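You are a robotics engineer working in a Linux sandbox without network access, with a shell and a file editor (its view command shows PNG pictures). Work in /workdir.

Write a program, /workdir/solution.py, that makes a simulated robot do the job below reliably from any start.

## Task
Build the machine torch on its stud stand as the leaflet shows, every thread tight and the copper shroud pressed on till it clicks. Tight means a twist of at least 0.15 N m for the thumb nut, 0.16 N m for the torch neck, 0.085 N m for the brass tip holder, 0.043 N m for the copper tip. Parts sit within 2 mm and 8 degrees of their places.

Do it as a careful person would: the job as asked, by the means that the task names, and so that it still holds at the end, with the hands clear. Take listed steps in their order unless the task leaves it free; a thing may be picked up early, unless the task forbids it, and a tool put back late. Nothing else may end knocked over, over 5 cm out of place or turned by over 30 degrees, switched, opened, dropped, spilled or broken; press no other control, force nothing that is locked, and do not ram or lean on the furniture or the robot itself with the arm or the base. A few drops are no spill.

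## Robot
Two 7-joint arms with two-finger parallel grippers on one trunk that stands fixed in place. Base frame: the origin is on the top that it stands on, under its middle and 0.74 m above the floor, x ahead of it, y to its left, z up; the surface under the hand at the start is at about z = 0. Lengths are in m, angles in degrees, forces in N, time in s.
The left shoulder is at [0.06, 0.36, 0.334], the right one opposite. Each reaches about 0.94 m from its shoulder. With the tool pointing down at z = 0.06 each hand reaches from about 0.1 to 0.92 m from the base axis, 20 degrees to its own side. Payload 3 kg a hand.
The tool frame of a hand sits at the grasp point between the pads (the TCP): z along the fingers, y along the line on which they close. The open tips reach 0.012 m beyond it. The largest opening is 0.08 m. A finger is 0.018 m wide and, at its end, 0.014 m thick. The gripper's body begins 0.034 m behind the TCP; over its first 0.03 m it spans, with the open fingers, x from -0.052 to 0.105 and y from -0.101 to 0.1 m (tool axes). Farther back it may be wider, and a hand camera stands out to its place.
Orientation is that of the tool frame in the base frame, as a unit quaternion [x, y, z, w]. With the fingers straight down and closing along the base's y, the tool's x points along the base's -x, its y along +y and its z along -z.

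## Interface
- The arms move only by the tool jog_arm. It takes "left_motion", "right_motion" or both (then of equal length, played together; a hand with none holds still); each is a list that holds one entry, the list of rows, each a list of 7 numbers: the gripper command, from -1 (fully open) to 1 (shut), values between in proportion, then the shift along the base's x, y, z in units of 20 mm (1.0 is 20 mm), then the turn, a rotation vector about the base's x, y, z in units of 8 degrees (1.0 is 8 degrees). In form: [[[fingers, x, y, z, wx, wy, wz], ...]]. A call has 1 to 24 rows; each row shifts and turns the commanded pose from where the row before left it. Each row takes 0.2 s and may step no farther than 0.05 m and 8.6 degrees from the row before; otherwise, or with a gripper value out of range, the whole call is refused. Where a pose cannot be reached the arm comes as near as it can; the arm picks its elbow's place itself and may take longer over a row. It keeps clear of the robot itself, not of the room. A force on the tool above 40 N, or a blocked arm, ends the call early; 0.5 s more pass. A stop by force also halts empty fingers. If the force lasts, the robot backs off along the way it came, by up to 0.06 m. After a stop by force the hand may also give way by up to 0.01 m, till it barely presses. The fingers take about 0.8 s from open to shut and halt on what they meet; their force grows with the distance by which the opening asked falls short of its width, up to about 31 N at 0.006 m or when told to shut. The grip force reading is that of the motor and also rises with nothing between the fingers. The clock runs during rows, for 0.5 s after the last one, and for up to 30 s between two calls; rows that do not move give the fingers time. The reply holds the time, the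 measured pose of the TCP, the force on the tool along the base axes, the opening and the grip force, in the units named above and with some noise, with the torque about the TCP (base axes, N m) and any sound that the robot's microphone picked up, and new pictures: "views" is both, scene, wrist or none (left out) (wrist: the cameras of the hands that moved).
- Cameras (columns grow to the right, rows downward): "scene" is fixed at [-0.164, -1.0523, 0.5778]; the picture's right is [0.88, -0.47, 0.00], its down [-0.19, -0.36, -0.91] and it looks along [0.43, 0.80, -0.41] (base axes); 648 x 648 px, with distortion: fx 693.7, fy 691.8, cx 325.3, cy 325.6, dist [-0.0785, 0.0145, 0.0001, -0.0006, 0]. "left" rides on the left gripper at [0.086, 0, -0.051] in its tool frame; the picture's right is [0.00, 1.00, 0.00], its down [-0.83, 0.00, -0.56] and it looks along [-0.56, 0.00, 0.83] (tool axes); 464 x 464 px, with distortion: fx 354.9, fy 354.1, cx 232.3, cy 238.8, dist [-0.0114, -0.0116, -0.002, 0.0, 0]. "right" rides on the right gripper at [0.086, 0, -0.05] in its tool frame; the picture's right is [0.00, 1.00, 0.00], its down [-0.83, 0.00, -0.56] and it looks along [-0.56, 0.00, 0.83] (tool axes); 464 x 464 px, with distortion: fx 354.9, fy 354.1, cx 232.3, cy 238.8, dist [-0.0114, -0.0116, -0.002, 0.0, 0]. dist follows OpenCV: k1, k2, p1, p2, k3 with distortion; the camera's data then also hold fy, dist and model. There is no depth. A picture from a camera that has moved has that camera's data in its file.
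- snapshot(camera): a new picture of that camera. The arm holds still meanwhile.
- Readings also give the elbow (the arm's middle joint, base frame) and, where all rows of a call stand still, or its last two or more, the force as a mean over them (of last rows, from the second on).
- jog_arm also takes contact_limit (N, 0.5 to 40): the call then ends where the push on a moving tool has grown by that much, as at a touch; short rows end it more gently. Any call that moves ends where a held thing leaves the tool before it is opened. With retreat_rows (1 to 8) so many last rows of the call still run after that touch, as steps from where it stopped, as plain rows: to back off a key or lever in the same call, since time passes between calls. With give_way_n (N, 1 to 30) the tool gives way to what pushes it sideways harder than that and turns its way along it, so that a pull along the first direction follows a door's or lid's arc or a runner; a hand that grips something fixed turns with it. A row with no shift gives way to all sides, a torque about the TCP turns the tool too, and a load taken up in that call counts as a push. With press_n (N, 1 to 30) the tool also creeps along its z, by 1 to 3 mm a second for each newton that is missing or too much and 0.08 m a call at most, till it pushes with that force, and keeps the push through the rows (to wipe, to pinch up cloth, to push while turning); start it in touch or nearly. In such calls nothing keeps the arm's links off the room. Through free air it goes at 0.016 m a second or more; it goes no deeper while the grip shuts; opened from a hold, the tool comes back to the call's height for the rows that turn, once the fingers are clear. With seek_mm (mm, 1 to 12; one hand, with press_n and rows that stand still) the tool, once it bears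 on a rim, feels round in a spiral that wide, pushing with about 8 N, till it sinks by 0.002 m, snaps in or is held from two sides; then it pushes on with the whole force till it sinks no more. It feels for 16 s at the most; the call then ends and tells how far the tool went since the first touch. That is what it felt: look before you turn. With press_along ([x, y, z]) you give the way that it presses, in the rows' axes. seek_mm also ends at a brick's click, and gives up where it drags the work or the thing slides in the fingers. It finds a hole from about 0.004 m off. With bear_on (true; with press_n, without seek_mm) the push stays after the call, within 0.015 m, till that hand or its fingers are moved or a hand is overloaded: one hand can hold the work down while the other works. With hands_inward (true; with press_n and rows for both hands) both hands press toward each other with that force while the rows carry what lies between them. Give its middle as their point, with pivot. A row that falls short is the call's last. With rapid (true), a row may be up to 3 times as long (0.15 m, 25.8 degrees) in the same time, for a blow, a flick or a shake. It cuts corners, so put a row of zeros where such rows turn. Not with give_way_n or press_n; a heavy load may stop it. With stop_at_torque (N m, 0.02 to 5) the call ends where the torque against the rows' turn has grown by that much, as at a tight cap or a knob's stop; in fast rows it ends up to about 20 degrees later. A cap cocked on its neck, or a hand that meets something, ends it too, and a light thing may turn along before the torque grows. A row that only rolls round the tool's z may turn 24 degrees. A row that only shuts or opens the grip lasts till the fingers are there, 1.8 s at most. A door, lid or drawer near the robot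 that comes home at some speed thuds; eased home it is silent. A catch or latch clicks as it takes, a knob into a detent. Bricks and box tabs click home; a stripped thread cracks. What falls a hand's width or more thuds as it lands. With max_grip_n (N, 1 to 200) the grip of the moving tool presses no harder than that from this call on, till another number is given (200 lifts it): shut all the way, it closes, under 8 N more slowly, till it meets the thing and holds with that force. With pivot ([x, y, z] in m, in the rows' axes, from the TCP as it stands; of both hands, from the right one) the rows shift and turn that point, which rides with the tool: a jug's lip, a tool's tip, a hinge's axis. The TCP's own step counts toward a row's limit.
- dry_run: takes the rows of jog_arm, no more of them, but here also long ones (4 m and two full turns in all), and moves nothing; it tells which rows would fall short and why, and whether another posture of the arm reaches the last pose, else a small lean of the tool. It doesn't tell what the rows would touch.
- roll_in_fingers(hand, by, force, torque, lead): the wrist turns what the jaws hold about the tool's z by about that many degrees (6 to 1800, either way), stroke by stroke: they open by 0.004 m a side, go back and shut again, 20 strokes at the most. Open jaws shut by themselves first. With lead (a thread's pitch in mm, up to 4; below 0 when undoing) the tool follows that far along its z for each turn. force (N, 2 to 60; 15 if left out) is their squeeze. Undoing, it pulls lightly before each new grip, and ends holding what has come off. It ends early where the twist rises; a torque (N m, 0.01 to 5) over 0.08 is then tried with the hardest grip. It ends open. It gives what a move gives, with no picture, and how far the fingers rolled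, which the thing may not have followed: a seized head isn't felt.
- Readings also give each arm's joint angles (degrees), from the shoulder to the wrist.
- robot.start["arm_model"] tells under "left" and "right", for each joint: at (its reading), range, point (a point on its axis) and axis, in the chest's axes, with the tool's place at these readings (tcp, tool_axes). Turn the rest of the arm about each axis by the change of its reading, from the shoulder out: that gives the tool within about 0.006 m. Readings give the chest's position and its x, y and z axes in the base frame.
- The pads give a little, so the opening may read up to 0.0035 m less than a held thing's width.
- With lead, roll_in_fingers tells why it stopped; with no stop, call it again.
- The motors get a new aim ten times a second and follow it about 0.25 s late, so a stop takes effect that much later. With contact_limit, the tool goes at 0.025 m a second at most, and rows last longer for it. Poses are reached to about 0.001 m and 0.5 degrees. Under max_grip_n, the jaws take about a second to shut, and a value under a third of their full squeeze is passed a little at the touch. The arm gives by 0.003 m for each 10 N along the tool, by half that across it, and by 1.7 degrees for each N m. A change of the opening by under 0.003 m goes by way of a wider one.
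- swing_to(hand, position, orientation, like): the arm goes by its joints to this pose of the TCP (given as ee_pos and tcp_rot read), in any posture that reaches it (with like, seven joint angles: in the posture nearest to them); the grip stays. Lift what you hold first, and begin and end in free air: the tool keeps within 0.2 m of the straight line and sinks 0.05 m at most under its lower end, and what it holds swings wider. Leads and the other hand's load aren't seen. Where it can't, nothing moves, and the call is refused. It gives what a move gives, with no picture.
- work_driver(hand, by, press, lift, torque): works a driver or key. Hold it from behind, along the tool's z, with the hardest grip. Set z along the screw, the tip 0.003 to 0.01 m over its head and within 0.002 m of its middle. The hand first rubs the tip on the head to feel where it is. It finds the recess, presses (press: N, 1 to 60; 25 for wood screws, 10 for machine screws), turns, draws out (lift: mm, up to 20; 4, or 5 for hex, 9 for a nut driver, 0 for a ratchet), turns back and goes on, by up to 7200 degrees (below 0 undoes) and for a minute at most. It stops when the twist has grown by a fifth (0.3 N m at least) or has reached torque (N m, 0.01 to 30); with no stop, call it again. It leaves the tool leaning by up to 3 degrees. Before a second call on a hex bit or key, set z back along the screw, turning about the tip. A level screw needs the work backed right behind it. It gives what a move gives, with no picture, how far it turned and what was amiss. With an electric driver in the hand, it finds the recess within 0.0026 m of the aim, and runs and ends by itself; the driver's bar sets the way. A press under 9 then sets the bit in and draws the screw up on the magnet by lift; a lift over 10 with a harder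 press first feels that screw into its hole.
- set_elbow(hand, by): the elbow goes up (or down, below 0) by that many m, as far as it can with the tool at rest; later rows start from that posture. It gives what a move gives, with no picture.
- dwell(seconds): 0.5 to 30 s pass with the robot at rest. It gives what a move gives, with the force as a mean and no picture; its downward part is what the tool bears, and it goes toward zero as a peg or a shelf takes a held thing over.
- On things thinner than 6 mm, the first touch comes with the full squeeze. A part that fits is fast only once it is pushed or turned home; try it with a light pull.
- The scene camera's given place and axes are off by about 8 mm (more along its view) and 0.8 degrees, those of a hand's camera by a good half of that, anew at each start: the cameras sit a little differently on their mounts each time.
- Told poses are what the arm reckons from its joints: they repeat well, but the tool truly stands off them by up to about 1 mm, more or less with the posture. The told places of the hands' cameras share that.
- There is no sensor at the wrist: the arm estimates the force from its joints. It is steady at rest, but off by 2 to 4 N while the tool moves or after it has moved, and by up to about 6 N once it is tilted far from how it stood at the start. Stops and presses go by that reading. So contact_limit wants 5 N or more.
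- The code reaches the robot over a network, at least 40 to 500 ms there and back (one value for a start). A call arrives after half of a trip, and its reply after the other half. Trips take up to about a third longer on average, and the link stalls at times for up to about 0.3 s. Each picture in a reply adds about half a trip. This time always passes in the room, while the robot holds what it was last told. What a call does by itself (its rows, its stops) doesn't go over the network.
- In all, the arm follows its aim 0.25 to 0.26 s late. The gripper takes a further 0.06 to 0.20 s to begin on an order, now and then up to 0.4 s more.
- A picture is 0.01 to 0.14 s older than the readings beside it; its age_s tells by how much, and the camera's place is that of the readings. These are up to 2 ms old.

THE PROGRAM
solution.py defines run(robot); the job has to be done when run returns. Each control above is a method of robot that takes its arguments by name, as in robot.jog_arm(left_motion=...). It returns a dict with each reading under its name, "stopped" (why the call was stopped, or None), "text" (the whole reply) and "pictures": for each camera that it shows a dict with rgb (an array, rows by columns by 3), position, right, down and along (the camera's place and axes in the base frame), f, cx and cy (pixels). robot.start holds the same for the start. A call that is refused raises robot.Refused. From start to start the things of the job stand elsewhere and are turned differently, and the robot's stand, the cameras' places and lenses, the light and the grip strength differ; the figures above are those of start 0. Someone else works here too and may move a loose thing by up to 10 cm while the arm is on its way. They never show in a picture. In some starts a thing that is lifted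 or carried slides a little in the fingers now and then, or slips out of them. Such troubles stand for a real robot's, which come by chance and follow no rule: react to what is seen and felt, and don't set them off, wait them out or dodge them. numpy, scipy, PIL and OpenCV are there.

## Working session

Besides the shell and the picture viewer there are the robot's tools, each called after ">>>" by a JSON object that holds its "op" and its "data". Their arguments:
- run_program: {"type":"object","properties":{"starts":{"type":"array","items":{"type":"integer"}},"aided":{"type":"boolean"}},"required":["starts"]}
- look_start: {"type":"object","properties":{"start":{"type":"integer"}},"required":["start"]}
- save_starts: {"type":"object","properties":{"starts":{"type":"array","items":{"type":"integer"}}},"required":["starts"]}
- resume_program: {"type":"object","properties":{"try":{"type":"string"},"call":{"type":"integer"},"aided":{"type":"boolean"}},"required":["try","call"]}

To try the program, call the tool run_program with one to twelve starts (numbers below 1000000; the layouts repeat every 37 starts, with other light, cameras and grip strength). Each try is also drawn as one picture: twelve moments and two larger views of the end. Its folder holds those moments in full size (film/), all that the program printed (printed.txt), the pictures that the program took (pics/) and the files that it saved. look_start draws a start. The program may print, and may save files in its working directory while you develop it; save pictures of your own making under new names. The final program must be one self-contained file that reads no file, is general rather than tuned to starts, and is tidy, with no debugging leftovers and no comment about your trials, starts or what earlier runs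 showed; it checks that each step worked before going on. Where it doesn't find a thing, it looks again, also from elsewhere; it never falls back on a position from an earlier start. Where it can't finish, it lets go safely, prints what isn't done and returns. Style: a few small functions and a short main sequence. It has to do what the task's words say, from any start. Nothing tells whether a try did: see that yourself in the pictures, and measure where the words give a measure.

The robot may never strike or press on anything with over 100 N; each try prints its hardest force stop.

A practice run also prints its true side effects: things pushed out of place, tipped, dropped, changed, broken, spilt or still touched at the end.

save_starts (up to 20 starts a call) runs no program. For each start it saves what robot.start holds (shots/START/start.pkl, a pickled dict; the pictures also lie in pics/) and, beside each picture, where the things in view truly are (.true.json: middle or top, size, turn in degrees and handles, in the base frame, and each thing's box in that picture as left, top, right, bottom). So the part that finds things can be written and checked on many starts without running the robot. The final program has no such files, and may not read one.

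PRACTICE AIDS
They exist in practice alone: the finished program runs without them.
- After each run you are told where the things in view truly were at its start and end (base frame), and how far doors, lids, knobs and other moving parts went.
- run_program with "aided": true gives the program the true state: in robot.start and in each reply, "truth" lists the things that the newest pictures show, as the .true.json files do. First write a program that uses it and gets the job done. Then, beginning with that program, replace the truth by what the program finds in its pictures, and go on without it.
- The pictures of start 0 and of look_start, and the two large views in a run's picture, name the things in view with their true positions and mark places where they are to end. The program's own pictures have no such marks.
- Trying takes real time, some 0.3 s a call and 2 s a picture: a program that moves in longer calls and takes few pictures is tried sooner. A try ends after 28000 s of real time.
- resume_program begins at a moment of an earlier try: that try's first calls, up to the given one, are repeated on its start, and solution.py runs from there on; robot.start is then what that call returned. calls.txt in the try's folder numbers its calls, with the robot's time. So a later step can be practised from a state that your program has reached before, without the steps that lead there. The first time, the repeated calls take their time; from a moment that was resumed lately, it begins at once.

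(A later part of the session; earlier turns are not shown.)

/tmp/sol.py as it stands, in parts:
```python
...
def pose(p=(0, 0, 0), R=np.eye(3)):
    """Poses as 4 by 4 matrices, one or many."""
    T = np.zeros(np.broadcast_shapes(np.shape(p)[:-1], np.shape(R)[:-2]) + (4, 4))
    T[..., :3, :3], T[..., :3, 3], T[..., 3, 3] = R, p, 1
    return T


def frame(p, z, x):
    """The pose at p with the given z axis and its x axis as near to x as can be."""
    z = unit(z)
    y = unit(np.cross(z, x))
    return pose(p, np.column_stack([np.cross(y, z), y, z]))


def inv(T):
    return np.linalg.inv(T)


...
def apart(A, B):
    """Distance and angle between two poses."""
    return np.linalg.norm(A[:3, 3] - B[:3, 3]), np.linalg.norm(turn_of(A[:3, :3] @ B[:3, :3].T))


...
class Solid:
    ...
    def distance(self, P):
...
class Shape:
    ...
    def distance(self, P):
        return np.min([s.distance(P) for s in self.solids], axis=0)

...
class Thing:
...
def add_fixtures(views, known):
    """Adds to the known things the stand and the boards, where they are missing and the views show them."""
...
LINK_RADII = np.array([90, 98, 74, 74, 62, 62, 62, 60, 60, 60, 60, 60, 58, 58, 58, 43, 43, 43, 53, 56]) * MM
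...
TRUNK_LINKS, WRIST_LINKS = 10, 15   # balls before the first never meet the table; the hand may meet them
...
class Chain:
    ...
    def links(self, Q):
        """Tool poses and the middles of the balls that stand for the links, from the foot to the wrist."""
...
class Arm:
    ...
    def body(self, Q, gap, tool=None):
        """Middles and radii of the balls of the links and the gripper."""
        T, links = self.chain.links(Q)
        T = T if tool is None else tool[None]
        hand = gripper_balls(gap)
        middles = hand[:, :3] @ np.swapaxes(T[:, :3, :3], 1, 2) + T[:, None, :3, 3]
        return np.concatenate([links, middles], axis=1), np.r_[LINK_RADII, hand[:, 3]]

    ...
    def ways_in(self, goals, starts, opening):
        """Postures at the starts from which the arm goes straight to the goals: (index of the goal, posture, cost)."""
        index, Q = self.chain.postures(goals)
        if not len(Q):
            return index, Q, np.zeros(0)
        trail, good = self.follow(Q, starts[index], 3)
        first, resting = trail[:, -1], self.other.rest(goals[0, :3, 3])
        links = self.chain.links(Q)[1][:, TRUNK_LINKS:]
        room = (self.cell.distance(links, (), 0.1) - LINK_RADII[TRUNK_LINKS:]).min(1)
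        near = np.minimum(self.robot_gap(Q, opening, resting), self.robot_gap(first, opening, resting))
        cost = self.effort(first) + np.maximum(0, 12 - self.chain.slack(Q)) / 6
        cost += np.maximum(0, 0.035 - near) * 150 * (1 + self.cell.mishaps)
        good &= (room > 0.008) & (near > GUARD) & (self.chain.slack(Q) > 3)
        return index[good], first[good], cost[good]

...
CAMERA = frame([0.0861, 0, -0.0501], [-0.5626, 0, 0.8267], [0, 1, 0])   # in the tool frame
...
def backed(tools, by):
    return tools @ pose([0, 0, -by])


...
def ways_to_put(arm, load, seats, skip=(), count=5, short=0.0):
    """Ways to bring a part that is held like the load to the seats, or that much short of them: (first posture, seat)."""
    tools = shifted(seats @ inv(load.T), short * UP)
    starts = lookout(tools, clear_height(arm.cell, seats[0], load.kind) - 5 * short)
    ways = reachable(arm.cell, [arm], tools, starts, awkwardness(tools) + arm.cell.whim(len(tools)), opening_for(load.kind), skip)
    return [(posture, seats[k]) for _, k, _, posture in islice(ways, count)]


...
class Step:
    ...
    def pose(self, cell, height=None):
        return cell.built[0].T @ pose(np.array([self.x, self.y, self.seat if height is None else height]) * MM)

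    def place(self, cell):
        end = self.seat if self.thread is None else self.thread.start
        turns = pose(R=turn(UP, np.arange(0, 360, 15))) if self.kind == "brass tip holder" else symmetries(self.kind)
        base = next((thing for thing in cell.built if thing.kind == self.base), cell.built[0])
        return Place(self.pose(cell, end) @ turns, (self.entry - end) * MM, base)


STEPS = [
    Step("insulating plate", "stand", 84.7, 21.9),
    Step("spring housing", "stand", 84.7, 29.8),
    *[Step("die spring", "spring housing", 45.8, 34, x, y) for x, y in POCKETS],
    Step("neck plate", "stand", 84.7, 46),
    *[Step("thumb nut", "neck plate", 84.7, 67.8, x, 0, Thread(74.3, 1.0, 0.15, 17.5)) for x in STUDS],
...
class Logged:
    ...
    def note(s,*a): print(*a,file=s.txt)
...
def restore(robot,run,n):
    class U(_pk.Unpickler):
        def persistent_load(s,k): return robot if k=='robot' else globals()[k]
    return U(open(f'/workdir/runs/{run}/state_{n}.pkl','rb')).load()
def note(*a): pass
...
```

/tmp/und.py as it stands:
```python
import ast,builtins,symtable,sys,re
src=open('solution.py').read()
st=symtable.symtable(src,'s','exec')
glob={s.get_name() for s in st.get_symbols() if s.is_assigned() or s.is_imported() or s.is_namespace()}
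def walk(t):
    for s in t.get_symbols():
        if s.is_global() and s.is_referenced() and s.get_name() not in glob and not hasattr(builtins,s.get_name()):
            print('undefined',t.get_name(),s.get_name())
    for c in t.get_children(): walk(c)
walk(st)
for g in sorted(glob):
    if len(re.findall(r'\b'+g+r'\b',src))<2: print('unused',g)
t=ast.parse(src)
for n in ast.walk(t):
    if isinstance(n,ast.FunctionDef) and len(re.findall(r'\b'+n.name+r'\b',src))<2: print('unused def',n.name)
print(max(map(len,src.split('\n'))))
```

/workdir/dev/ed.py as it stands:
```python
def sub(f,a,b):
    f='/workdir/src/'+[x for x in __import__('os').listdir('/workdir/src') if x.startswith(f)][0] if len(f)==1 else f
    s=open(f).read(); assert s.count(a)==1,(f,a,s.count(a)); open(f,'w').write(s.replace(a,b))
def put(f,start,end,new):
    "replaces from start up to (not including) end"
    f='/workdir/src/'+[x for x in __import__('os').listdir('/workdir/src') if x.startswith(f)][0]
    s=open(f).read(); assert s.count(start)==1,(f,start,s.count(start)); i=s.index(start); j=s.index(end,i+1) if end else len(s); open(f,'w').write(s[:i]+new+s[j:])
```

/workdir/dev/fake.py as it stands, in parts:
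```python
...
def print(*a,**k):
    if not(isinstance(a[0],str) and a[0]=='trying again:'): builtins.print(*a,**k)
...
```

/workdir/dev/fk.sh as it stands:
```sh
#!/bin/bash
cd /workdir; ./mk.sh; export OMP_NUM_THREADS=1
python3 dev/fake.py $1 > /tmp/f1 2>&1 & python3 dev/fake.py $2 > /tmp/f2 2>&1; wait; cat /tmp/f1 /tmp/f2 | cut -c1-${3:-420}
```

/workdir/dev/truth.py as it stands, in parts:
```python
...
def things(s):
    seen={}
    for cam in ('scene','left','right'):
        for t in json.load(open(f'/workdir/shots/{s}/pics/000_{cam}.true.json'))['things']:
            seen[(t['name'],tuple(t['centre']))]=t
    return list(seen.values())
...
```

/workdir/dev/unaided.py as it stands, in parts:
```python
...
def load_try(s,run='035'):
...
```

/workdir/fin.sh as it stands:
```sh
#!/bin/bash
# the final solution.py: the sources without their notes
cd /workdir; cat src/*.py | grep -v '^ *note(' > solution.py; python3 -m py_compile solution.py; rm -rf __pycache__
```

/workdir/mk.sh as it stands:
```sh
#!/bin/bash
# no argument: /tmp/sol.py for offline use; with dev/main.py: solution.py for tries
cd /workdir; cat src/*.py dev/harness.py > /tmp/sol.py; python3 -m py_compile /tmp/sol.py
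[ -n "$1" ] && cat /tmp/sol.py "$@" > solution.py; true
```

View /tmp/s1.png

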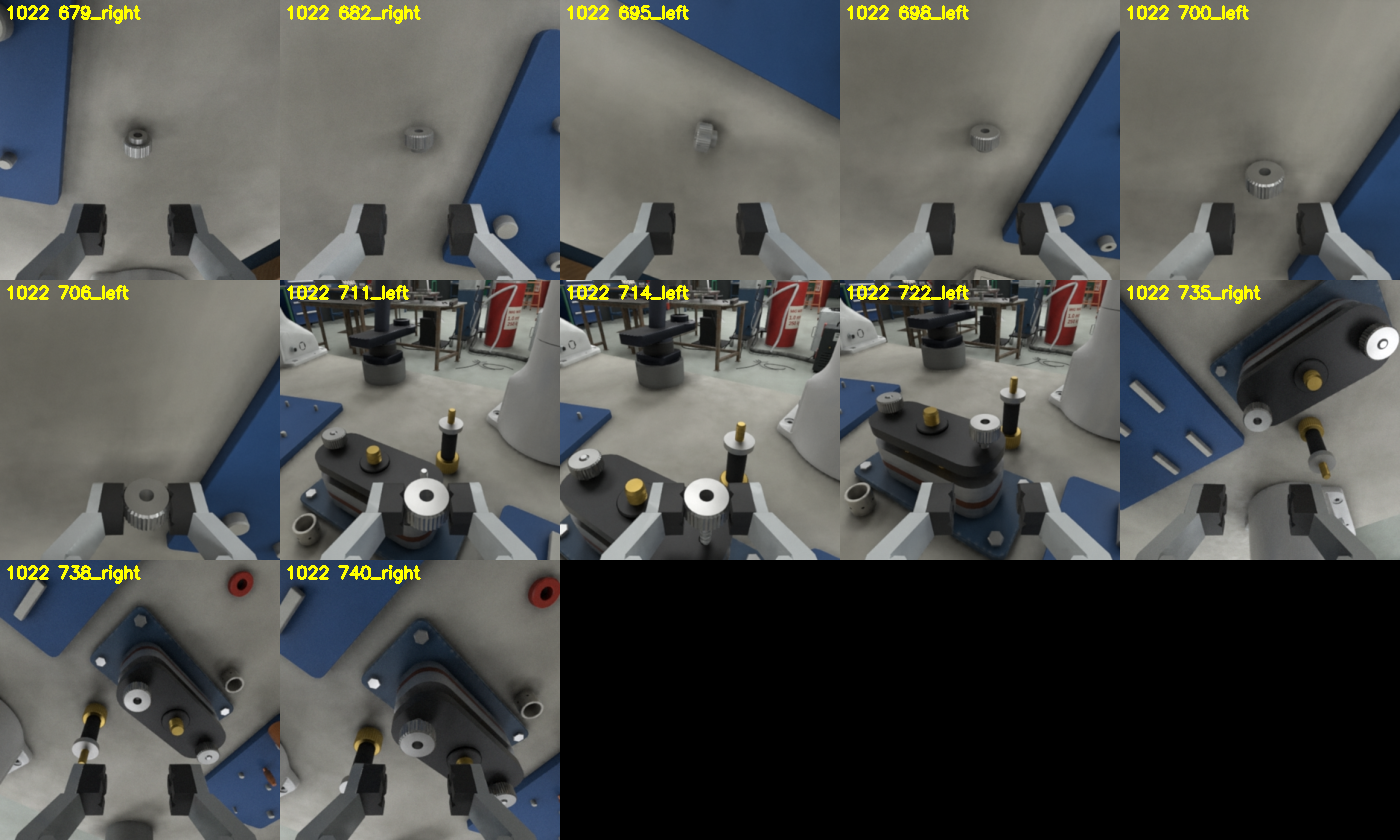

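```bash
cd /workdir && cp solution.py dev/solution_v036.txt && cp -r src src_old12 && ./mk.sh && cp /tmp/sol.py /tmp/sol_old.py && python - <<'E'
exec(open('dev/ed.py').read())
sub('d','''        links = self.chain.links(Q)[1][:, TRUNK_LINKS:]
        room = (self.cell.distance(links, (), 0.1) - LINK_RADII[TRUNK_LINKS:]).min(1)
''','''        at_goal, at_start = (self.chain.links(each)[1][:, TRUNK_LINKS:] for each in (Q, first))
        drawn_back = at_goal - 0.06 * goals[index, None, :3, 2]
        room = (self.cell.distance(np.array([at_goal, at_start, drawn_back]), (), 0.1) - LINK_RADII[TRUNK_LINKS:]).min((0, 2))
''')
E
./mk.sh; cat > /tmp/t11.py <<'E'
exec(open('/workdir/dev/unaided.py').read())
cell,view,ns,sv,known=load_try(1022,'036')
L=known[0]; add_fixtures(sv,known); cell.readings.update(restore(None,'033_start222',94)[0].readings)
cell.things=known; cell.built=[t for t in known if t.kind=='stand']
for st in STEPS[:7]: cell.things.append(Thing(st.kind,st.pose(cell)))
j=json.load(open('/workdir/runs/036_start1022/pics/722_left.json')); T=backed(frame(j['position'],j['along'],j['right'])@inv(CAMERA),-0.06)
arm=cell.arms[0]; step=min(STEPS[7:9],key=lambda s:apart(s.pose(cell),T)[0]); place=step.place(cell)
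load=Thing('thumb nut',inv(T)@place.seats[0])
for q,seat in ways_to_put(arm,load,place.seats):
    P,r=arm.body(q[None],0.03); print((seat@inv(load.T))[:3,2].round(2),q.round(),'gap to leaflet at start',round((L.distance(P,0.3)-r).min()*1000))
E
export OMP_NUM_THREADS=1; (SOL=/tmp/sol_old.py python /tmp/t11.py > /tmp/o1 2>&1 & python /tmp/t11.py >/tmp/o2 2>&1; wait); cat /tmp/o1; echo new; cat /tmp/o2; timeout 170 dev/fk.sh 14 23 2>&1 | tail -5
```

```text
[-0.87 -0.5  -0.  ] [ -5.  36.  -1. 125.  25. 107.   7.] gap to leaflet at start 4
[-0.26 -0.97 -0.  ] [-25.  27.  -4. 147.  47.  95.   3.] gap to leaflet at start 120
[-0.26 -0.97 -0.  ] [ 17.  37. -40. 145.  57. 112.  -9.] gap to leaflet at start 120
[-0.71 -0.71 -0.  ] [-12.  33.  -2. 132.  32. 103.   7.] gap to leaflet at start 53
[-0.87 -0.5  -0.  ] [-45.  44.  36. 127.  11.  99.  26.] gap to leaflet at start 28
new
[-0.26 -0.97 -0.  ] [-25.  27.  -4. 147.  47.  95.   3.] gap to leaflet at start 120
[-0.26 -0.97 -0.  ] [ 17.  37. -40. 145.  57. 112.  -9.] gap to leaflet at start 120
[-0.71 -0.71 -0.  ] [-12.  33.  -2. 132.  32. 103.   7.] gap to leaflet at start 53
[-0.87 -0.5  -0.  ] [-45.  44.  36. 127.  11.  99.  26.] gap to leaflet at start 28
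[-0.5  -0.87 -0.  ] [-19.  30.  -3. 139.  40.  99.   5.] gap to leaflet at start 92
14 ok 88s calls 547 swings 237 housing:3.6/p10/t10 ring:3.7/p180/t0 diffuser:1.3/p170/t10 shroud:5.2/p-60/t30
23 ok 134s calls 643 swings 295 plate:13.6/p10/t10 housing:3.9/p-20/t19 spring:3.5/p170/t10 ASIDE-neck neck:3.0/p-10/t10 spring:7.8/p-20/t20 spring:5.0/p-170/t10 spring:4.1/p-170/t8 plate:5.6/p-10/t17 nut:10.2/p-100/t10 HO ring:3.1/p180/t0 ASIDE-shroud diffuser:3.8/p160/t20
```

```bash
cd /workdir && ./fin.sh; python /tmp/und.py; grep -c "note(\|truth" solution.py; diff dev/solution_v036.txt solution.py
```

```text
135
0
1039,1040c1039,1041
<         links = self.chain.links(Q)[1][:, TRUNK_LINKS:]
<         room = (self.cell.distance(links, (), 0.1) - LINK_RADII[TRUNK_LINKS:]).min(1)
---
>         at_goal, at_start = (self.chain.links(each)[1][:, TRUNK_LINKS:] for each in (Q, first))
>         drawn_back = at_goal - 0.06 * goals[index, None, :3, 2]
>         room = (self.cell.distance(np.array([at_goal, at_start, drawn_back]), (), 0.1) - LINK_RADII[TRUNK_LINKS:]).min((0, 2))
```

>>> {"op": "run_program", "data": {"starts": [1024,1025,1026,1028,1029,1030,1031,1032,1033,1034]}}

```text
start 1024: the program ran to its end; ended at 2273 s after 1556 calls; force stops 0; side effects: none; picture: runs/037_start1024/film.png
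truly, at the start (base frame, m): insulating plate middle [0.21, 0.115, 0.023], turned -90.0 degrees; spring housing middle [0.333, -0.068, 0.008], turned 129.0 degrees; die spring middle [0.179, 0.321, 0.012], turned 179.0 degrees; die spring middle [0.188, 0.216, 0.024], turned 58.0 degrees; die spring middle [0.284, 0.211, 0.024], turned 82.0 degrees; neck plate middle [0.375, 0.237, 0.031], turned 94.0 degrees; insulator ring middle [0.381, -0.055, 0.005], turned 89.0 degrees; gas diffuser middle [0.218, -0.374, 0.022], turned 166.0 degrees; thumb nut middle [0.265, -0.42, 0.008], turned 101.0 degrees; thumb nut middle [0.119, 0.019, 0.008], turned 156.0 degrees; torch neck middle [0.2, -0.184, 0.055], turned 101.0 degrees; brass tip holder middle [0.141, -0.256, 0.012], turned -58.0 degrees; copper shroud middle [0.301, -0.347, 0.041], turned -12.0 degrees; leaflet middle [0.547, -0.084, 0.133], turned -95.0 degrees; blue neck board middle [0.296, -0.278, 0.011], turned -87.0 degrees
truly, at the end (base frame, m): insulating plate middle [0.24, -0.08, 0.026], turned -90.0 degrees; spring housing middle [0.24, -0.079, 0.038], turned -90.0 degrees; neck plate middle [0.24, -0.08, 0.065], turned 90.0 degrees; thumb nut middle [0.24, -0.128, 0.075], turned -97.0 degrees; thumb nut middle [0.24, -0.032, 0.075], turned 128.0 degrees; torch neck middle [0.24, -0.08, 0.115], turned 133.0 degrees; copper tip middle [0.24, -0.08, 0.181], turned 145.0 degrees; copper shroud middle [0.24, -0.08, 0.169], turned -69.0 degrees; green roll board middle [0.29, -1.241, 0.013], turned -90.0 degrees; blue neck board middle [0.296, -0.278, 0.011], turned -87.0 degrees
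done: insulating plate
trying again: the spring housing is not where it was
trying again: the spring housing slipped out of the fingers
done: spring housing
done: die spring
done: die spring
done: die spring
done: die spring
done: neck plate
trying again: the thumb nut slipped out of the fingers
done: thumb nut
done: thumb nut
done: torch neck
done: insulator ring
done: brass tip holder
done: gas diffuser
done: copper tip
done: copper shroud
the torch is built

start 1025: the program ran to its end; ended at 3819 s after 2314 calls; force stops 0; side effects: none; picture: runs/037_start1025/film.png
truly, at the start (base frame, m): insulating plate middle [0.255, 0.039, 0.023], turned -94.0 degrees; spring housing middle [0.335, 0.273, 0.014], turned 71.0 degrees; die spring middle [0.411, 0.31, 0.012], turned -77.0 degrees; die spring middle [0.397, 0.084, 0.024], turned 90.0 degrees; die spring middle [0.235, 0.294, 0.012], turned 34.0 degrees; die spring middle [0.364, -0.053, 0.012], turned 50.0 degrees; neck plate middle [0.461, 0.2, 0.019], turned 146.0 degrees; insulator ring middle [0.477, -0.354, 0.005], turned 174.0 degrees; thumb nut middle [0.415, -0.116, 0.008], turned -16.0 degrees; thumb nut middle [0.435, -0.29, 0.02], turned -63.0 degrees; torch neck middle [0.175, -0.28, 0.014], turned -102.0 degrees; brass tip holder middle [0.436, -0.227, 0.012], turned -14.0 degrees; copper tip middle [0.168, -0.158, 0.015], turned -64.0 degrees; copper shroud middle [0.204, -0.236, 0.013], turned -88.0 degrees; leaflet middle [0.635, -0.123, 0.133], turned -82.0 degrees; blue plate board middle [0.34, 0.088, 0.013], turned -94.0 degrees
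truly, at the end (base frame, m): insulating plate middle [0.29, -0.13, 0.026], turned -90.0 degrees; spring housing middle [0.291, -0.13, 0.038], turned 90.0 degrees; neck plate middle [0.29, -0.13, 0.065], turned 90.0 degrees; thumb nut middle [0.29, -0.082, 0.075], turned -7.0 degrees; thumb nut middle [0.29, -0.178, 0.075], turned -133.0 degrees; torch neck middle [0.29, -0.13, 0.115], turned 133.0 degrees; copper tip middle [0.29, -0.13, 0.181], turned -111.0 degrees; copper shroud middle [0.29, -0.13, 0.169], turned 15.0 degrees; leaflet middle [0.635, -0.123, 0.133], turned -82.0 degrees; blue plate board middle [0.34, 0.088, 0.013], turned -94.0 degrees
trying again: the torch neck slipped out of the fingers
done: insulating plate
done: spring housing
done: die spring
done: die spring
done: die spring
done: die spring
done: neck plate
done: thumb nut
done: thumb nut
done: torch neck
done: insulator ring
done: brass tip holder
done: gas diffuser
trying again: the copper tip slipped out of the fingers
trying again: the copper tip does not get tight
trying again: the copper tip does not get tight
trying again: the copper tip does not get tight
trying again: the copper tip does not get tight
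trying again: the copper tip does not get tight
trying again: the copper tip does not get tight
trying again: the copper tip does not get tight
trying again: the copper tip does not get tight
trying again: the copper tip does not get tight
trying again: the copper tip does not get tight
trying again: the copper tip does not get tight
trying again: the copper tip does not get tight
trying again: the copper tip does not get tight
done: copper tip
trying again: the hand finds no way to the copper shroud
done: copper shroud
the torch is built

start 1026: the program ran to its end; ended at 2632 s after 1492 calls; force stops 0; side effects: none; picture: runs/037_start1026/film.png
truly, at the start (base frame, m): insulating plate middle [0.21, 0.165, 0.023], turned -90.0 degrees; spring housing middle [0.308, 0.312, 0.026], turned 98.0 degrees; die spring middle [0.194, 0.4, 0.012], turned -113.0 degrees; die spring middle [0.453, 0.226, 0.012], turned -13.0 degrees; die spring middle [0.149, 0.278, 0.012], turned -179.0 degrees; die spring middle [0.143, 0.175, 0.012], turned 160.0 degrees; neck plate middle [0.3, 0.019, 0.02], turned 101.0 degrees; insulator ring middle [0.354, -0.084, 0.005], turned -65.0 degrees; gas diffuser middle [0.186, -0.024, 0.01], turned 105.0 degrees; thumb nut middle [0.351, -0.296, 0.02], turned 133.0 degrees; thumb nut middle [0.233, -0.172, 0.008], turned -157.0 degrees; torch neck middle [0.23, -0.229, 0.055], turned 137.0 degrees; brass tip holder middle [0.268, -0.211, 0.024], turned -69.0 degrees; copper tip middle [0.232, 0.054, 0.023], turned 112.0 degrees; copper shroud middle [0.141, -0.195, 0.029], turned -157.0 degrees; leaflet middle [0.559, -0.028, 0.133], turned -94.0 degrees
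truly, at the end (base frame, m): insulating plate middle [0.24, -0.029, 0.026], turned -90.0 degrees; spring housing middle [0.239, -0.029, 0.038], turned 90.0 degrees; neck plate middle [0.239, -0.029, 0.065], turned -90.0 degrees; thumb nut middle [0.24, -0.078, 0.075], turned -168.0 degrees; thumb nut middle [0.24, 0.018, 0.075], turned 172.0 degrees; torch neck middle [0.239, -0.029, 0.115], turned 88.0 degrees; copper tip middle [0.239, -0.029, 0.181], turned 173.0 degrees; copper shroud middle [0.239, -0.029, 0.169], turned 120.0 degrees; leaflet middle [0.559, -0.028, 0.133], turned -94.0 degrees; green roll board middle [0.29, -1.191, 0.013], turned -90.0 degrees; blue plate board middle [0.293, 0.219, 0.013], turned -90.0 degrees
done: insulating plate
done: spring housing
done: die spring
done: die spring
done: die spring
done: die spring
done: neck plate
done: thumb nut
done: thumb nut
done: torch neck
done: insulator ring
done: brass tip holder
done: gas diffuser
done: copper tip
done: copper shroud
the torch is built

start 1028: the program ran to its end; ended at 1957 s after 1274 calls; force stops 1, the hardest at 40 N; side effects: none; picture: runs/037_start1028/film.png
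truly, at the start (base frame, m): insulating plate middle [0.254, 0.245, 0.023], turned -88.0 degrees; spring housing middle [0.383, 0.49, 0.014], turned 63.0 degrees; die spring middle [0.456, 0.101, 0.012], turned -95.0 degrees; die spring middle [0.324, -0.008, 0.02], turned -119.0 degrees; die spring middle [0.333, 0.287, 0.024], turned 117.0 degrees; die spring middle [0.178, 0.157, 0.012], turned 13.0 degrees; neck plate middle [0.414, 0.25, 0.032], turned -88.0 degrees; insulator ring middle [0.135, 0.043, 0.005], turned 121.0 degrees; gas diffuser middle [0.2, -0.315, 0.01], turned -156.0 degrees; thumb nut middle [0.309, -0.052, 0.016], turned 178.0 degrees; thumb nut middle [0.232, 0.038, 0.011], turned -90.0 degrees; torch neck middle [0.231, -0.219, 0.055], turned 123.0 degrees; brass tip holder middle [0.47, -0.201, 0.012], turned -167.0 degrees; copper tip middle [0.413, -0.114, 0.027], turned -96.0 degrees; copper shroud middle [0.419, -0.248, 0.041], turned -117.0 degrees; blue plate board middle [0.334, 0.301, 0.013], turned -88.0 degrees
truly, at the end (base frame, m): insulating plate middle [0.29, 0.021, 0.026], turned -90.0 degrees; spring housing middle [0.29, 0.021, 0.038], turned 90.0 degrees; neck plate middle [0.29, 0.02, 0.065], turned -90.0 degrees; insulator ring middle [0.29, 0.021, 0.145], turned 154.0 degrees; gas diffuser middle [0.291, 0.02, 0.159], turned 122.0 degrees; thumb nut middle [0.29, 0.068, 0.075], turned 147.0 degrees; thumb nut middle [0.29, -0.028, 0.075], turned -156.0 degrees; torch neck middle [0.29, 0.02, 0.115], turned 50.0 degrees; brass tip holder middle [0.29, 0.02, 0.161], turned 154.0 degrees; copper tip middle [0.29, 0.02, 0.181], turned -63.0 degrees; copper shroud middle [0.29, 0.02, 0.169], turned 179.0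 degrees; blue neck board middle [0.335, -0.199, 0.011], turned -90.0 degrees
done: insulating plate
done: spring housing
done: die spring
done: die spring
trying again: the die spring slipped out of the fingers
done: die spring
done: die spring
done: neck plate
trying again: the thumb nut is not where it was
trying again: the thumb nut is not where it was
done: thumb nut
done: thumb nut
done: torch neck
done: insulator ring
done: brass tip holder
done: gas diffuser
done: copper tip
done: copper shroud
the torch is built

start 1029: the program ran to its end; ended at 2590 s after 1495 calls; force stops 0; side effects: none; picture: runs/037_start1029/film.png
truly, at the start (base frame, m): insulating plate middle [0.258, 0.229, 0.023], turned -89.0 degrees; spring housing middle [0.438, 0.445, 0.016], turned -85.0 degrees; die spring middle [0.409, 0.308, 0.024], turned -93.0 degrees; die spring middle [0.361, 0.449, 0.012], turned 155.0 degrees; die spring middle [0.35, 0.313, 0.024], turned 31.0 degrees; die spring middle [0.372, 0.185, 0.024], turned -96.0 degrees; neck plate middle [0.324, 0.098, 0.02], turned 155.0 degrees; insulator ring middle [0.389, -0.013, 0.005], turned 37.0 degrees; gas diffuser middle [0.168, 0.056, 0.01], turned 48.0 degrees; thumb nut middle [0.181, -0.274, 0.008], turned -119.0 degrees; thumb nut middle [0.173, -0.109, 0.008], turned 54.0 degrees; torch neck middle [0.448, -0.213, 0.055], turned 3.0 degrees; brass tip holder middle [0.235, 0.03, 0.012], turned -177.0 degrees; copper tip middle [0.206, 0.024, 0.015], turned -127.0 degrees; copper shroud middle [0.285, -0.341, 0.029], turned 120.0 degrees; leaflet middle [0.619, 0.035, 0.133], turned -90.0 degrees
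truly, at the end (base frame, m): insulating plate middle [0.29, 0.021, 0.026], turned 90.0 degrees; spring housing middle [0.29, 0.021, 0.038], turned -90.0 degrees; neck plate middle [0.29, 0.02, 0.065], turned -90.0 degrees; thumb nut middle [0.29, -0.028, 0.075], turned -180.0 degrees; thumb nut middle [0.29, 0.068, 0.075], turned -8.0 degrees; torch neck middle [0.29, 0.02, 0.115], turned -41.0 degrees; copper tip middle [0.29, 0.02, 0.181], turned -148.0 degrees; copper shroud middle [0.29, 0.02, 0.169], turned 1.0 degrees; leaflet middle [0.619, 0.035, 0.133], turned -90.0 degrees; blue plate board middle [0.339, 0.285, 0.013], turned -89.0 degrees; blue neck board middle [0.336, -0.172, 0.011], turned -85.0 degrees
trying again: the brass tip holder slipped out of the fingers
trying again: the insulating plate slipped out of the fingers
done: insulating plate
done: spring housing
done: die spring
done: die spring
done: die spring
done: die spring
done: neck plate
trying again: the thumb nut has shifted in the fingers
trying again: the thumb nut slipped out of the fingers
done: thumb nut
done: thumb nut
done: torch neck
done: insulator ring
trying again: the brass tip holder slipped out of the fingers
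done: brass tip holder
done: gas diffuser
done: copper tip
done: copper shroud
the torch is built

start 1030: the program ran to its end; ended at 2058 s after 1227 calls; force stops 0; side effects: none; picture: runs/037_start1030/film.png
truly, at the start (base frame, m): insulating plate middle [0.27, 0.205, 0.023], turned -87.0 degrees; spring housing middle [0.182, 0.015, 0.008], turned 77.0 degrees; die spring middle [0.401, 0.167, 0.024], turned -176.0 degrees; die spring middle [0.177, 0.24, 0.012], turned -130.0 degrees; die spring middle [0.475, 0.27, 0.012], turned -143.0 degrees; die spring middle [0.4, 0.027, 0.012], turned -85.0 degrees; neck plate middle [0.451, 0.011, 0.019], turned -86.0 degrees; insulator ring middle [0.261, -0.159, 0.017], turned -8.0 degrees; gas diffuser middle [0.308, 0.089, 0.018], turned 60.0 degrees; thumb nut middle [0.468, -0.224, 0.008], turned -58.0 degrees; thumb nut middle [0.448, -0.066, 0.008], turned -166.0 degrees; torch neck middle [0.182, -0.241, 0.014], turned -101.0 degrees; brass tip holder middle [0.401, 0.075, 0.012], turned 12.0 degrees; copper tip middle [0.346, -0.338, 0.015], turned -12.0 degrees; copper shroud middle [0.371, -0.077, 0.029], turned 94.0 degrees; leaflet middle [0.613, 0.069, 0.133], turned -89.0 degrees
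truly, at the end (base frame, m): insulating plate middle [0.29, 0.021, 0.026], turned -90.0 degrees; spring housing middle [0.291, 0.021, 0.038], turned -90.0 degrees; neck plate middle [0.29, 0.021, 0.065], turned -90.0 degrees; insulator ring middle [0.291, 0.02, 0.145], turned 6.0 degrees; gas diffuser middle [0.291, 0.02, 0.159], turned -134.0 degrees; thumb nut middle [0.29, 0.068, 0.075], turned 63.0 degrees; thumb nut middle [0.29, -0.028, 0.075], turned 64.0 degrees; torch neck middle [0.29, 0.021, 0.115], turned -3.0 degrees; brass tip holder middle [0.29, 0.021, 0.161], turned -105.0 degrees; copper tip middle [0.29, 0.021, 0.181], turned -163.0 degrees; copper shroud middle [0.29, 0.021, 0.169], turned 167.0 degrees; leaflet middle [0.613, 0.069, 0.133], turned -89.0 degrees; blue neck board middle [0.345, -0.19, 0.011], turned -94.0 degrees
done: insulating plate
done: spring housing
done: die spring
done: die spring
done: die spring
done: die spring
done: neck plate
done: thumb nut
done: thumb nut
done: torch neck
done: insulator ring
done: brass tip holder
done: gas diffuser
done: copper tip
done: copper shroud
the torch is built

start 1031: the program ran to its end; ended at 1858 s after 1207 calls; force stops 1, the hardest at 40 N; side effects: none; picture: runs/037_start1031/film.png
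truly, at the start (base frame, m): insulating plate middle [0.26, 0.115, 0.023], turned -90.0 degrees; spring housing middle [0.478, 0.205, 0.017], turned -33.0 degrees; die spring middle [0.276, 0.333, 0.012], turned -41.0 degrees; die spring middle [0.219, 0.236, 0.012], turned -141.0 degrees; die spring middle [0.389, 0.062, 0.024], turned -28.0 degrees; die spring middle [0.272, 0.235, 0.024], turned 81.0 degrees; neck plate middle [0.414, -0.073, 0.019], turned -154.0 degrees; insulator ring middle [0.134, -0.07, 0.005], turned 162.0 degrees; gas diffuser middle [0.214, 0.003, 0.01], turned -80.0 degrees; thumb nut middle [0.205, -0.107, 0.008], turned 163.0 degrees; thumb nut middle [0.355, -0.297, 0.02], turned -9.0 degrees; torch neck middle [0.341, -0.448, 0.043], turned -140.0 degrees; brass tip holder middle [0.488, -0.324, 0.012], turned 24.0 degrees; copper tip middle [0.243, -0.2, 0.027], turned 174.0 degrees; copper shroud middle [0.343, -0.383, 0.041], turned -107.0 degrees; leaflet middle [0.614, -0.095, 0.133], turned -91.0 degrees
truly, at the end (base frame, m): insulating plate middle [0.29, -0.08, 0.026], turned -91.0 degrees; spring housing middle [0.291, -0.08, 0.038], turned -90.0 degrees; neck plate middle [0.29, -0.08, 0.065], turned 90.0 degrees; thumb nut middle [0.29, -0.128, 0.075], turned 146.0 degrees; thumb nut middle [0.29, -0.032, 0.075], turned 154.0 degrees; torch neck middle [0.29, -0.08, 0.115], turned -132.0 degrees; copper tip middle [0.29, -0.08, 0.181], turned 176.0 degrees; copper shroud middle [0.29, -0.08, 0.169], turned 178.0 degrees; blue neck board middle [0.262, -0.277, 0.011], turned -102.0 degrees
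done: insulating plate
done: spring housing
done: die spring
done: die spring
trying again: the die spring slipped out of the fingers
done: die spring
done: die spring
done: neck plate
done: thumb nut
done: thumb nut
done: torch neck
done: insulator ring
done: brass tip holder
done: gas diffuser
done: copper tip
done: copper shroud
the torch is built

start 1032: the program ran to its end; ended at 2324 s after 1369 calls; force stops 2, the hardest at 40 N; side effects: none; picture: runs/037_start1032/film.png
truly, at the start (base frame, m): insulating plate middle [0.26, 0.215, 0.023], turned -90.0 degrees; spring housing middle [0.184, 0.065, 0.008], turned -157.0 degrees; die spring middle [0.208, 0.389, 0.012], turned -138.0 degrees; die spring middle [0.403, 0.357, 0.024], turned 123.0 degrees; die spring middle [0.355, 0.083, 0.006], turned -89.0 degrees; die spring middle [0.352, 0.055, 0.012], turned 129.0 degrees; neck plate middle [0.428, 0.084, 0.019], turned -111.0 degrees; insulator ring middle [0.394, -0.281, 0.017], turned 133.0 degrees; gas diffuser middle [0.365, -0.102, 0.022], turned -90.0 degrees; thumb nut middle [0.21, -0.304, 0.011], turned 111.0 degrees; thumb nut middle [0.173, -0.203, 0.008], turned 82.0 degrees; torch neck middle [0.337, -0.287, 0.055], turned 17.0 degrees; brass tip holder middle [0.318, -0.23, 0.024], turned -24.0 degrees; copper tip middle [0.211, -0.25, 0.015], turned 89.0 degrees; copper shroud middle [0.247, -0.094, 0.025], turned -164.0 degrees; leaflet middle [0.63, 0.088, 0.133], turned -87.0 degrees
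truly, at the end (base frame, m): insulating plate middle [0.291, 0.019, 0.026], turned -90.0 degrees; spring housing middle [0.291, 0.021, 0.038], turned 90.0 degrees; neck plate middle [0.29, 0.02, 0.065], turned -90.0 degrees; insulator ring middle [0.29, 0.02, 0.145], turned -155.0 degrees; gas diffuser middle [0.291, 0.02, 0.159], turned -109.0 degrees; thumb nut middle [0.29, -0.028, 0.075], turned -134.0 degrees; thumb nut middle [0.29, 0.068, 0.075], turned -27.0 degrees; torch neck middle [0.29, 0.02, 0.115], turned 31.0 degrees; brass tip holder middle [0.29, 0.02, 0.161], turned -46.0 degrees; copper tip middle [0.29, 0.02, 0.181], turned 15.0 degrees; copper shroud middle [0.29, 0.02, 0.169], turned 119.0 degrees; blue plate board middle [0.343, 0.269, 0.013], turned -90.0 degrees
done: insulating plate
done: spring housing
trying again: the die spring is not where it was
done: die spring
done: die spring
trying again: the die spring is not where it was
done: die spring
trying again: the die spring is not where it was
done: die spring
done: neck plate
done: thumb nut
done: thumb nut
done: torch neck
done: insulator ring
done: brass tip holder
done: gas diffuser
done: copper tip
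done: copper shroud
the torch is built

start 1033: the program ran to its end; ended at 2196 s after 1481 calls; force stops 0; side effects: none; picture: runs/037_start1033/film.png
truly, at the start (base frame, m): insulating plate middle [0.263, 0.232, 0.023], turned -91.0 degrees; spring housing middle [0.168, 0.2, 0.008], turned 65.0 degrees; die spring middle [0.456, 0.2, 0.024], turned -77.0 degrees; die spring middle [0.449, 0.008, 0.012], turned 8.0 degrees; die spring middle [0.199, 0.111, 0.012], turned -74.0 degrees; die spring middle [0.335, 0.408, 0.024], turned -60.0 degrees; neck plate middle [0.489, 0.31, 0.026], turned 156.0 degrees; insulator ring middle [0.099, -0.147, 0.005], turned 107.0 degrees; gas diffuser middle [0.192, -0.233, 0.01], turned -92.0 degrees; thumb nut middle [0.445, -0.074, 0.008], turned 130.0 degrees; torch neck middle [0.392, -0.011, 0.027], turned 92.0 degrees; brass tip holder middle [0.255, 0.028, 0.02], turned -118.0 degrees; copper tip middle [0.271, -0.33, 0.015], turned 109.0 degrees; copper shroud middle [0.343, -0.065, 0.014], turned -21.0 degrees; leaflet middle [0.62, -0.045, 0.133], turned -102.0 degrees; blue plate board middle [0.346, 0.285, 0.013], turned -91.0 degrees
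truly, at the end (base frame, m): insulating plate middle [0.29, 0.019, 0.026], turned -90.0 degrees; spring housing middle [0.291, 0.019, 0.038], turned 90.0 degrees; neck plate middle [0.29, 0.021, 0.065], turned 90.0 degrees; insulator ring middle [0.29, 0.02, 0.145], turned -167.0 degrees; gas diffuser middle [0.29, 0.021, 0.159], turned -177.0 degrees; thumb nut middle [0.29, -0.028, 0.075], turned 122.0 degrees; thumb nut middle [0.29, 0.068, 0.075], turned 27.0 degrees; torch neck middle [0.29, 0.021, 0.115], turned -77.0 degrees; brass tip holder middle [0.29, 0.021, 0.161], turned -131.0 degrees; copper tip middle [0.29, 0.021, 0.181], turned -66.0 degrees; copper shroud middle [0.29, 0.021, 0.169], turned 26.0 degrees; leaflet middle [0.62, -0.045, 0.133], turned -102.0 degrees; blue neck board middle [0.335, -0.199, 0.011], turned -90.0 degrees
done: insulating plate
done: spring housing
done: die spring
done: die spring
done: die spring
done: die spring
done: neck plate
done: thumb nut
done: thumb nut
done: torch neck
done: insulator ring
done: brass tip holder
done: gas diffuser
trying again: the copper tip does not get tight
done: copper tip
done: copper shroud
the torch is built

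start 1034: the program ran to its end; ended at 2044 s after 1355 calls; force stops 0; side effects: none; picture: runs/037_start1034/film.png
truly, at the start (base frame, m): insulating plate middle [0.259, 0.111, 0.023], turned -90.0 degrees; spring housing middle [0.503, 0.191, 0.015], turned -161.0 degrees; die spring middle [0.246, 0.327, 0.012], turned -26.0 degrees; neck plate middle [0.188, -0.031, 0.019], turned 50.0 degrees; insulator ring middle [0.155, -0.159, 0.005], turned 81.0 degrees; gas diffuser middle [0.354, -0.204, 0.01], turned -3.0 degrees; thumb nut middle [0.316, -0.21, 0.008], turned -144.0 degrees; thumb nut middle [0.367, -0.339, 0.02], turned 30.0 degrees; torch neck middle [0.262, -0.493, 0.014], turned -174.0 degrees; brass tip holder middle [0.35, -0.282, 0.024], turned 163.0 degrees; copper shroud middle [0.209, -0.412, 0.041], turned -3.0 degrees; leaflet middle [0.593, -0.11, 0.133], turned -91.0 degrees; blue plate board middle [0.341, 0.165, 0.013], turned -90.0 degrees; blue neck board middle [0.307, -0.329, 0.011], turned -89.0 degrees
truly, at the end (base frame, m): insulating plate middle [0.291, -0.08, 0.026], turned -90.0 degrees; spring housing middle [0.291, -0.08, 0.038], turned 90.0 degrees; neck plate middle [0.29, -0.08, 0.065], turned 90.0 degrees; thumb nut middle [0.29, -0.032, 0.075], turned -75.0 degrees; thumb nut middle [0.29, -0.128, 0.075], turned 121.0 degrees; torch neck middle [0.29, -0.08, 0.115], turned -1.0 degrees; copper tip middle [0.29, -0.08, 0.181], turned -136.0 degrees; copper shroud middle [0.29, -0.08, 0.169], turned -75.0 degrees; leaflet middle [0.593, -0.11, 0.133], turned -91.0 degrees; blue neck board middle [0.307, -0.329, 0.011], turned -89.0 degrees
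done: insulating plate
done: spring housing
trying again: the die spring is not where it was
trying again: the die spring is not where it was
done: die spring
done: die spring
done: die spring
done: die spring
done: neck plate
done: thumb nut
done: thumb nut
done: torch neck
done: insulator ring
done: brass tip holder
done: gas diffuser
done: copper tip
done: copper shroud
the torch is built
```

```bash
cd /workdir && python -m py_compile solution.py && echo compiles
```

```text
compiles
```

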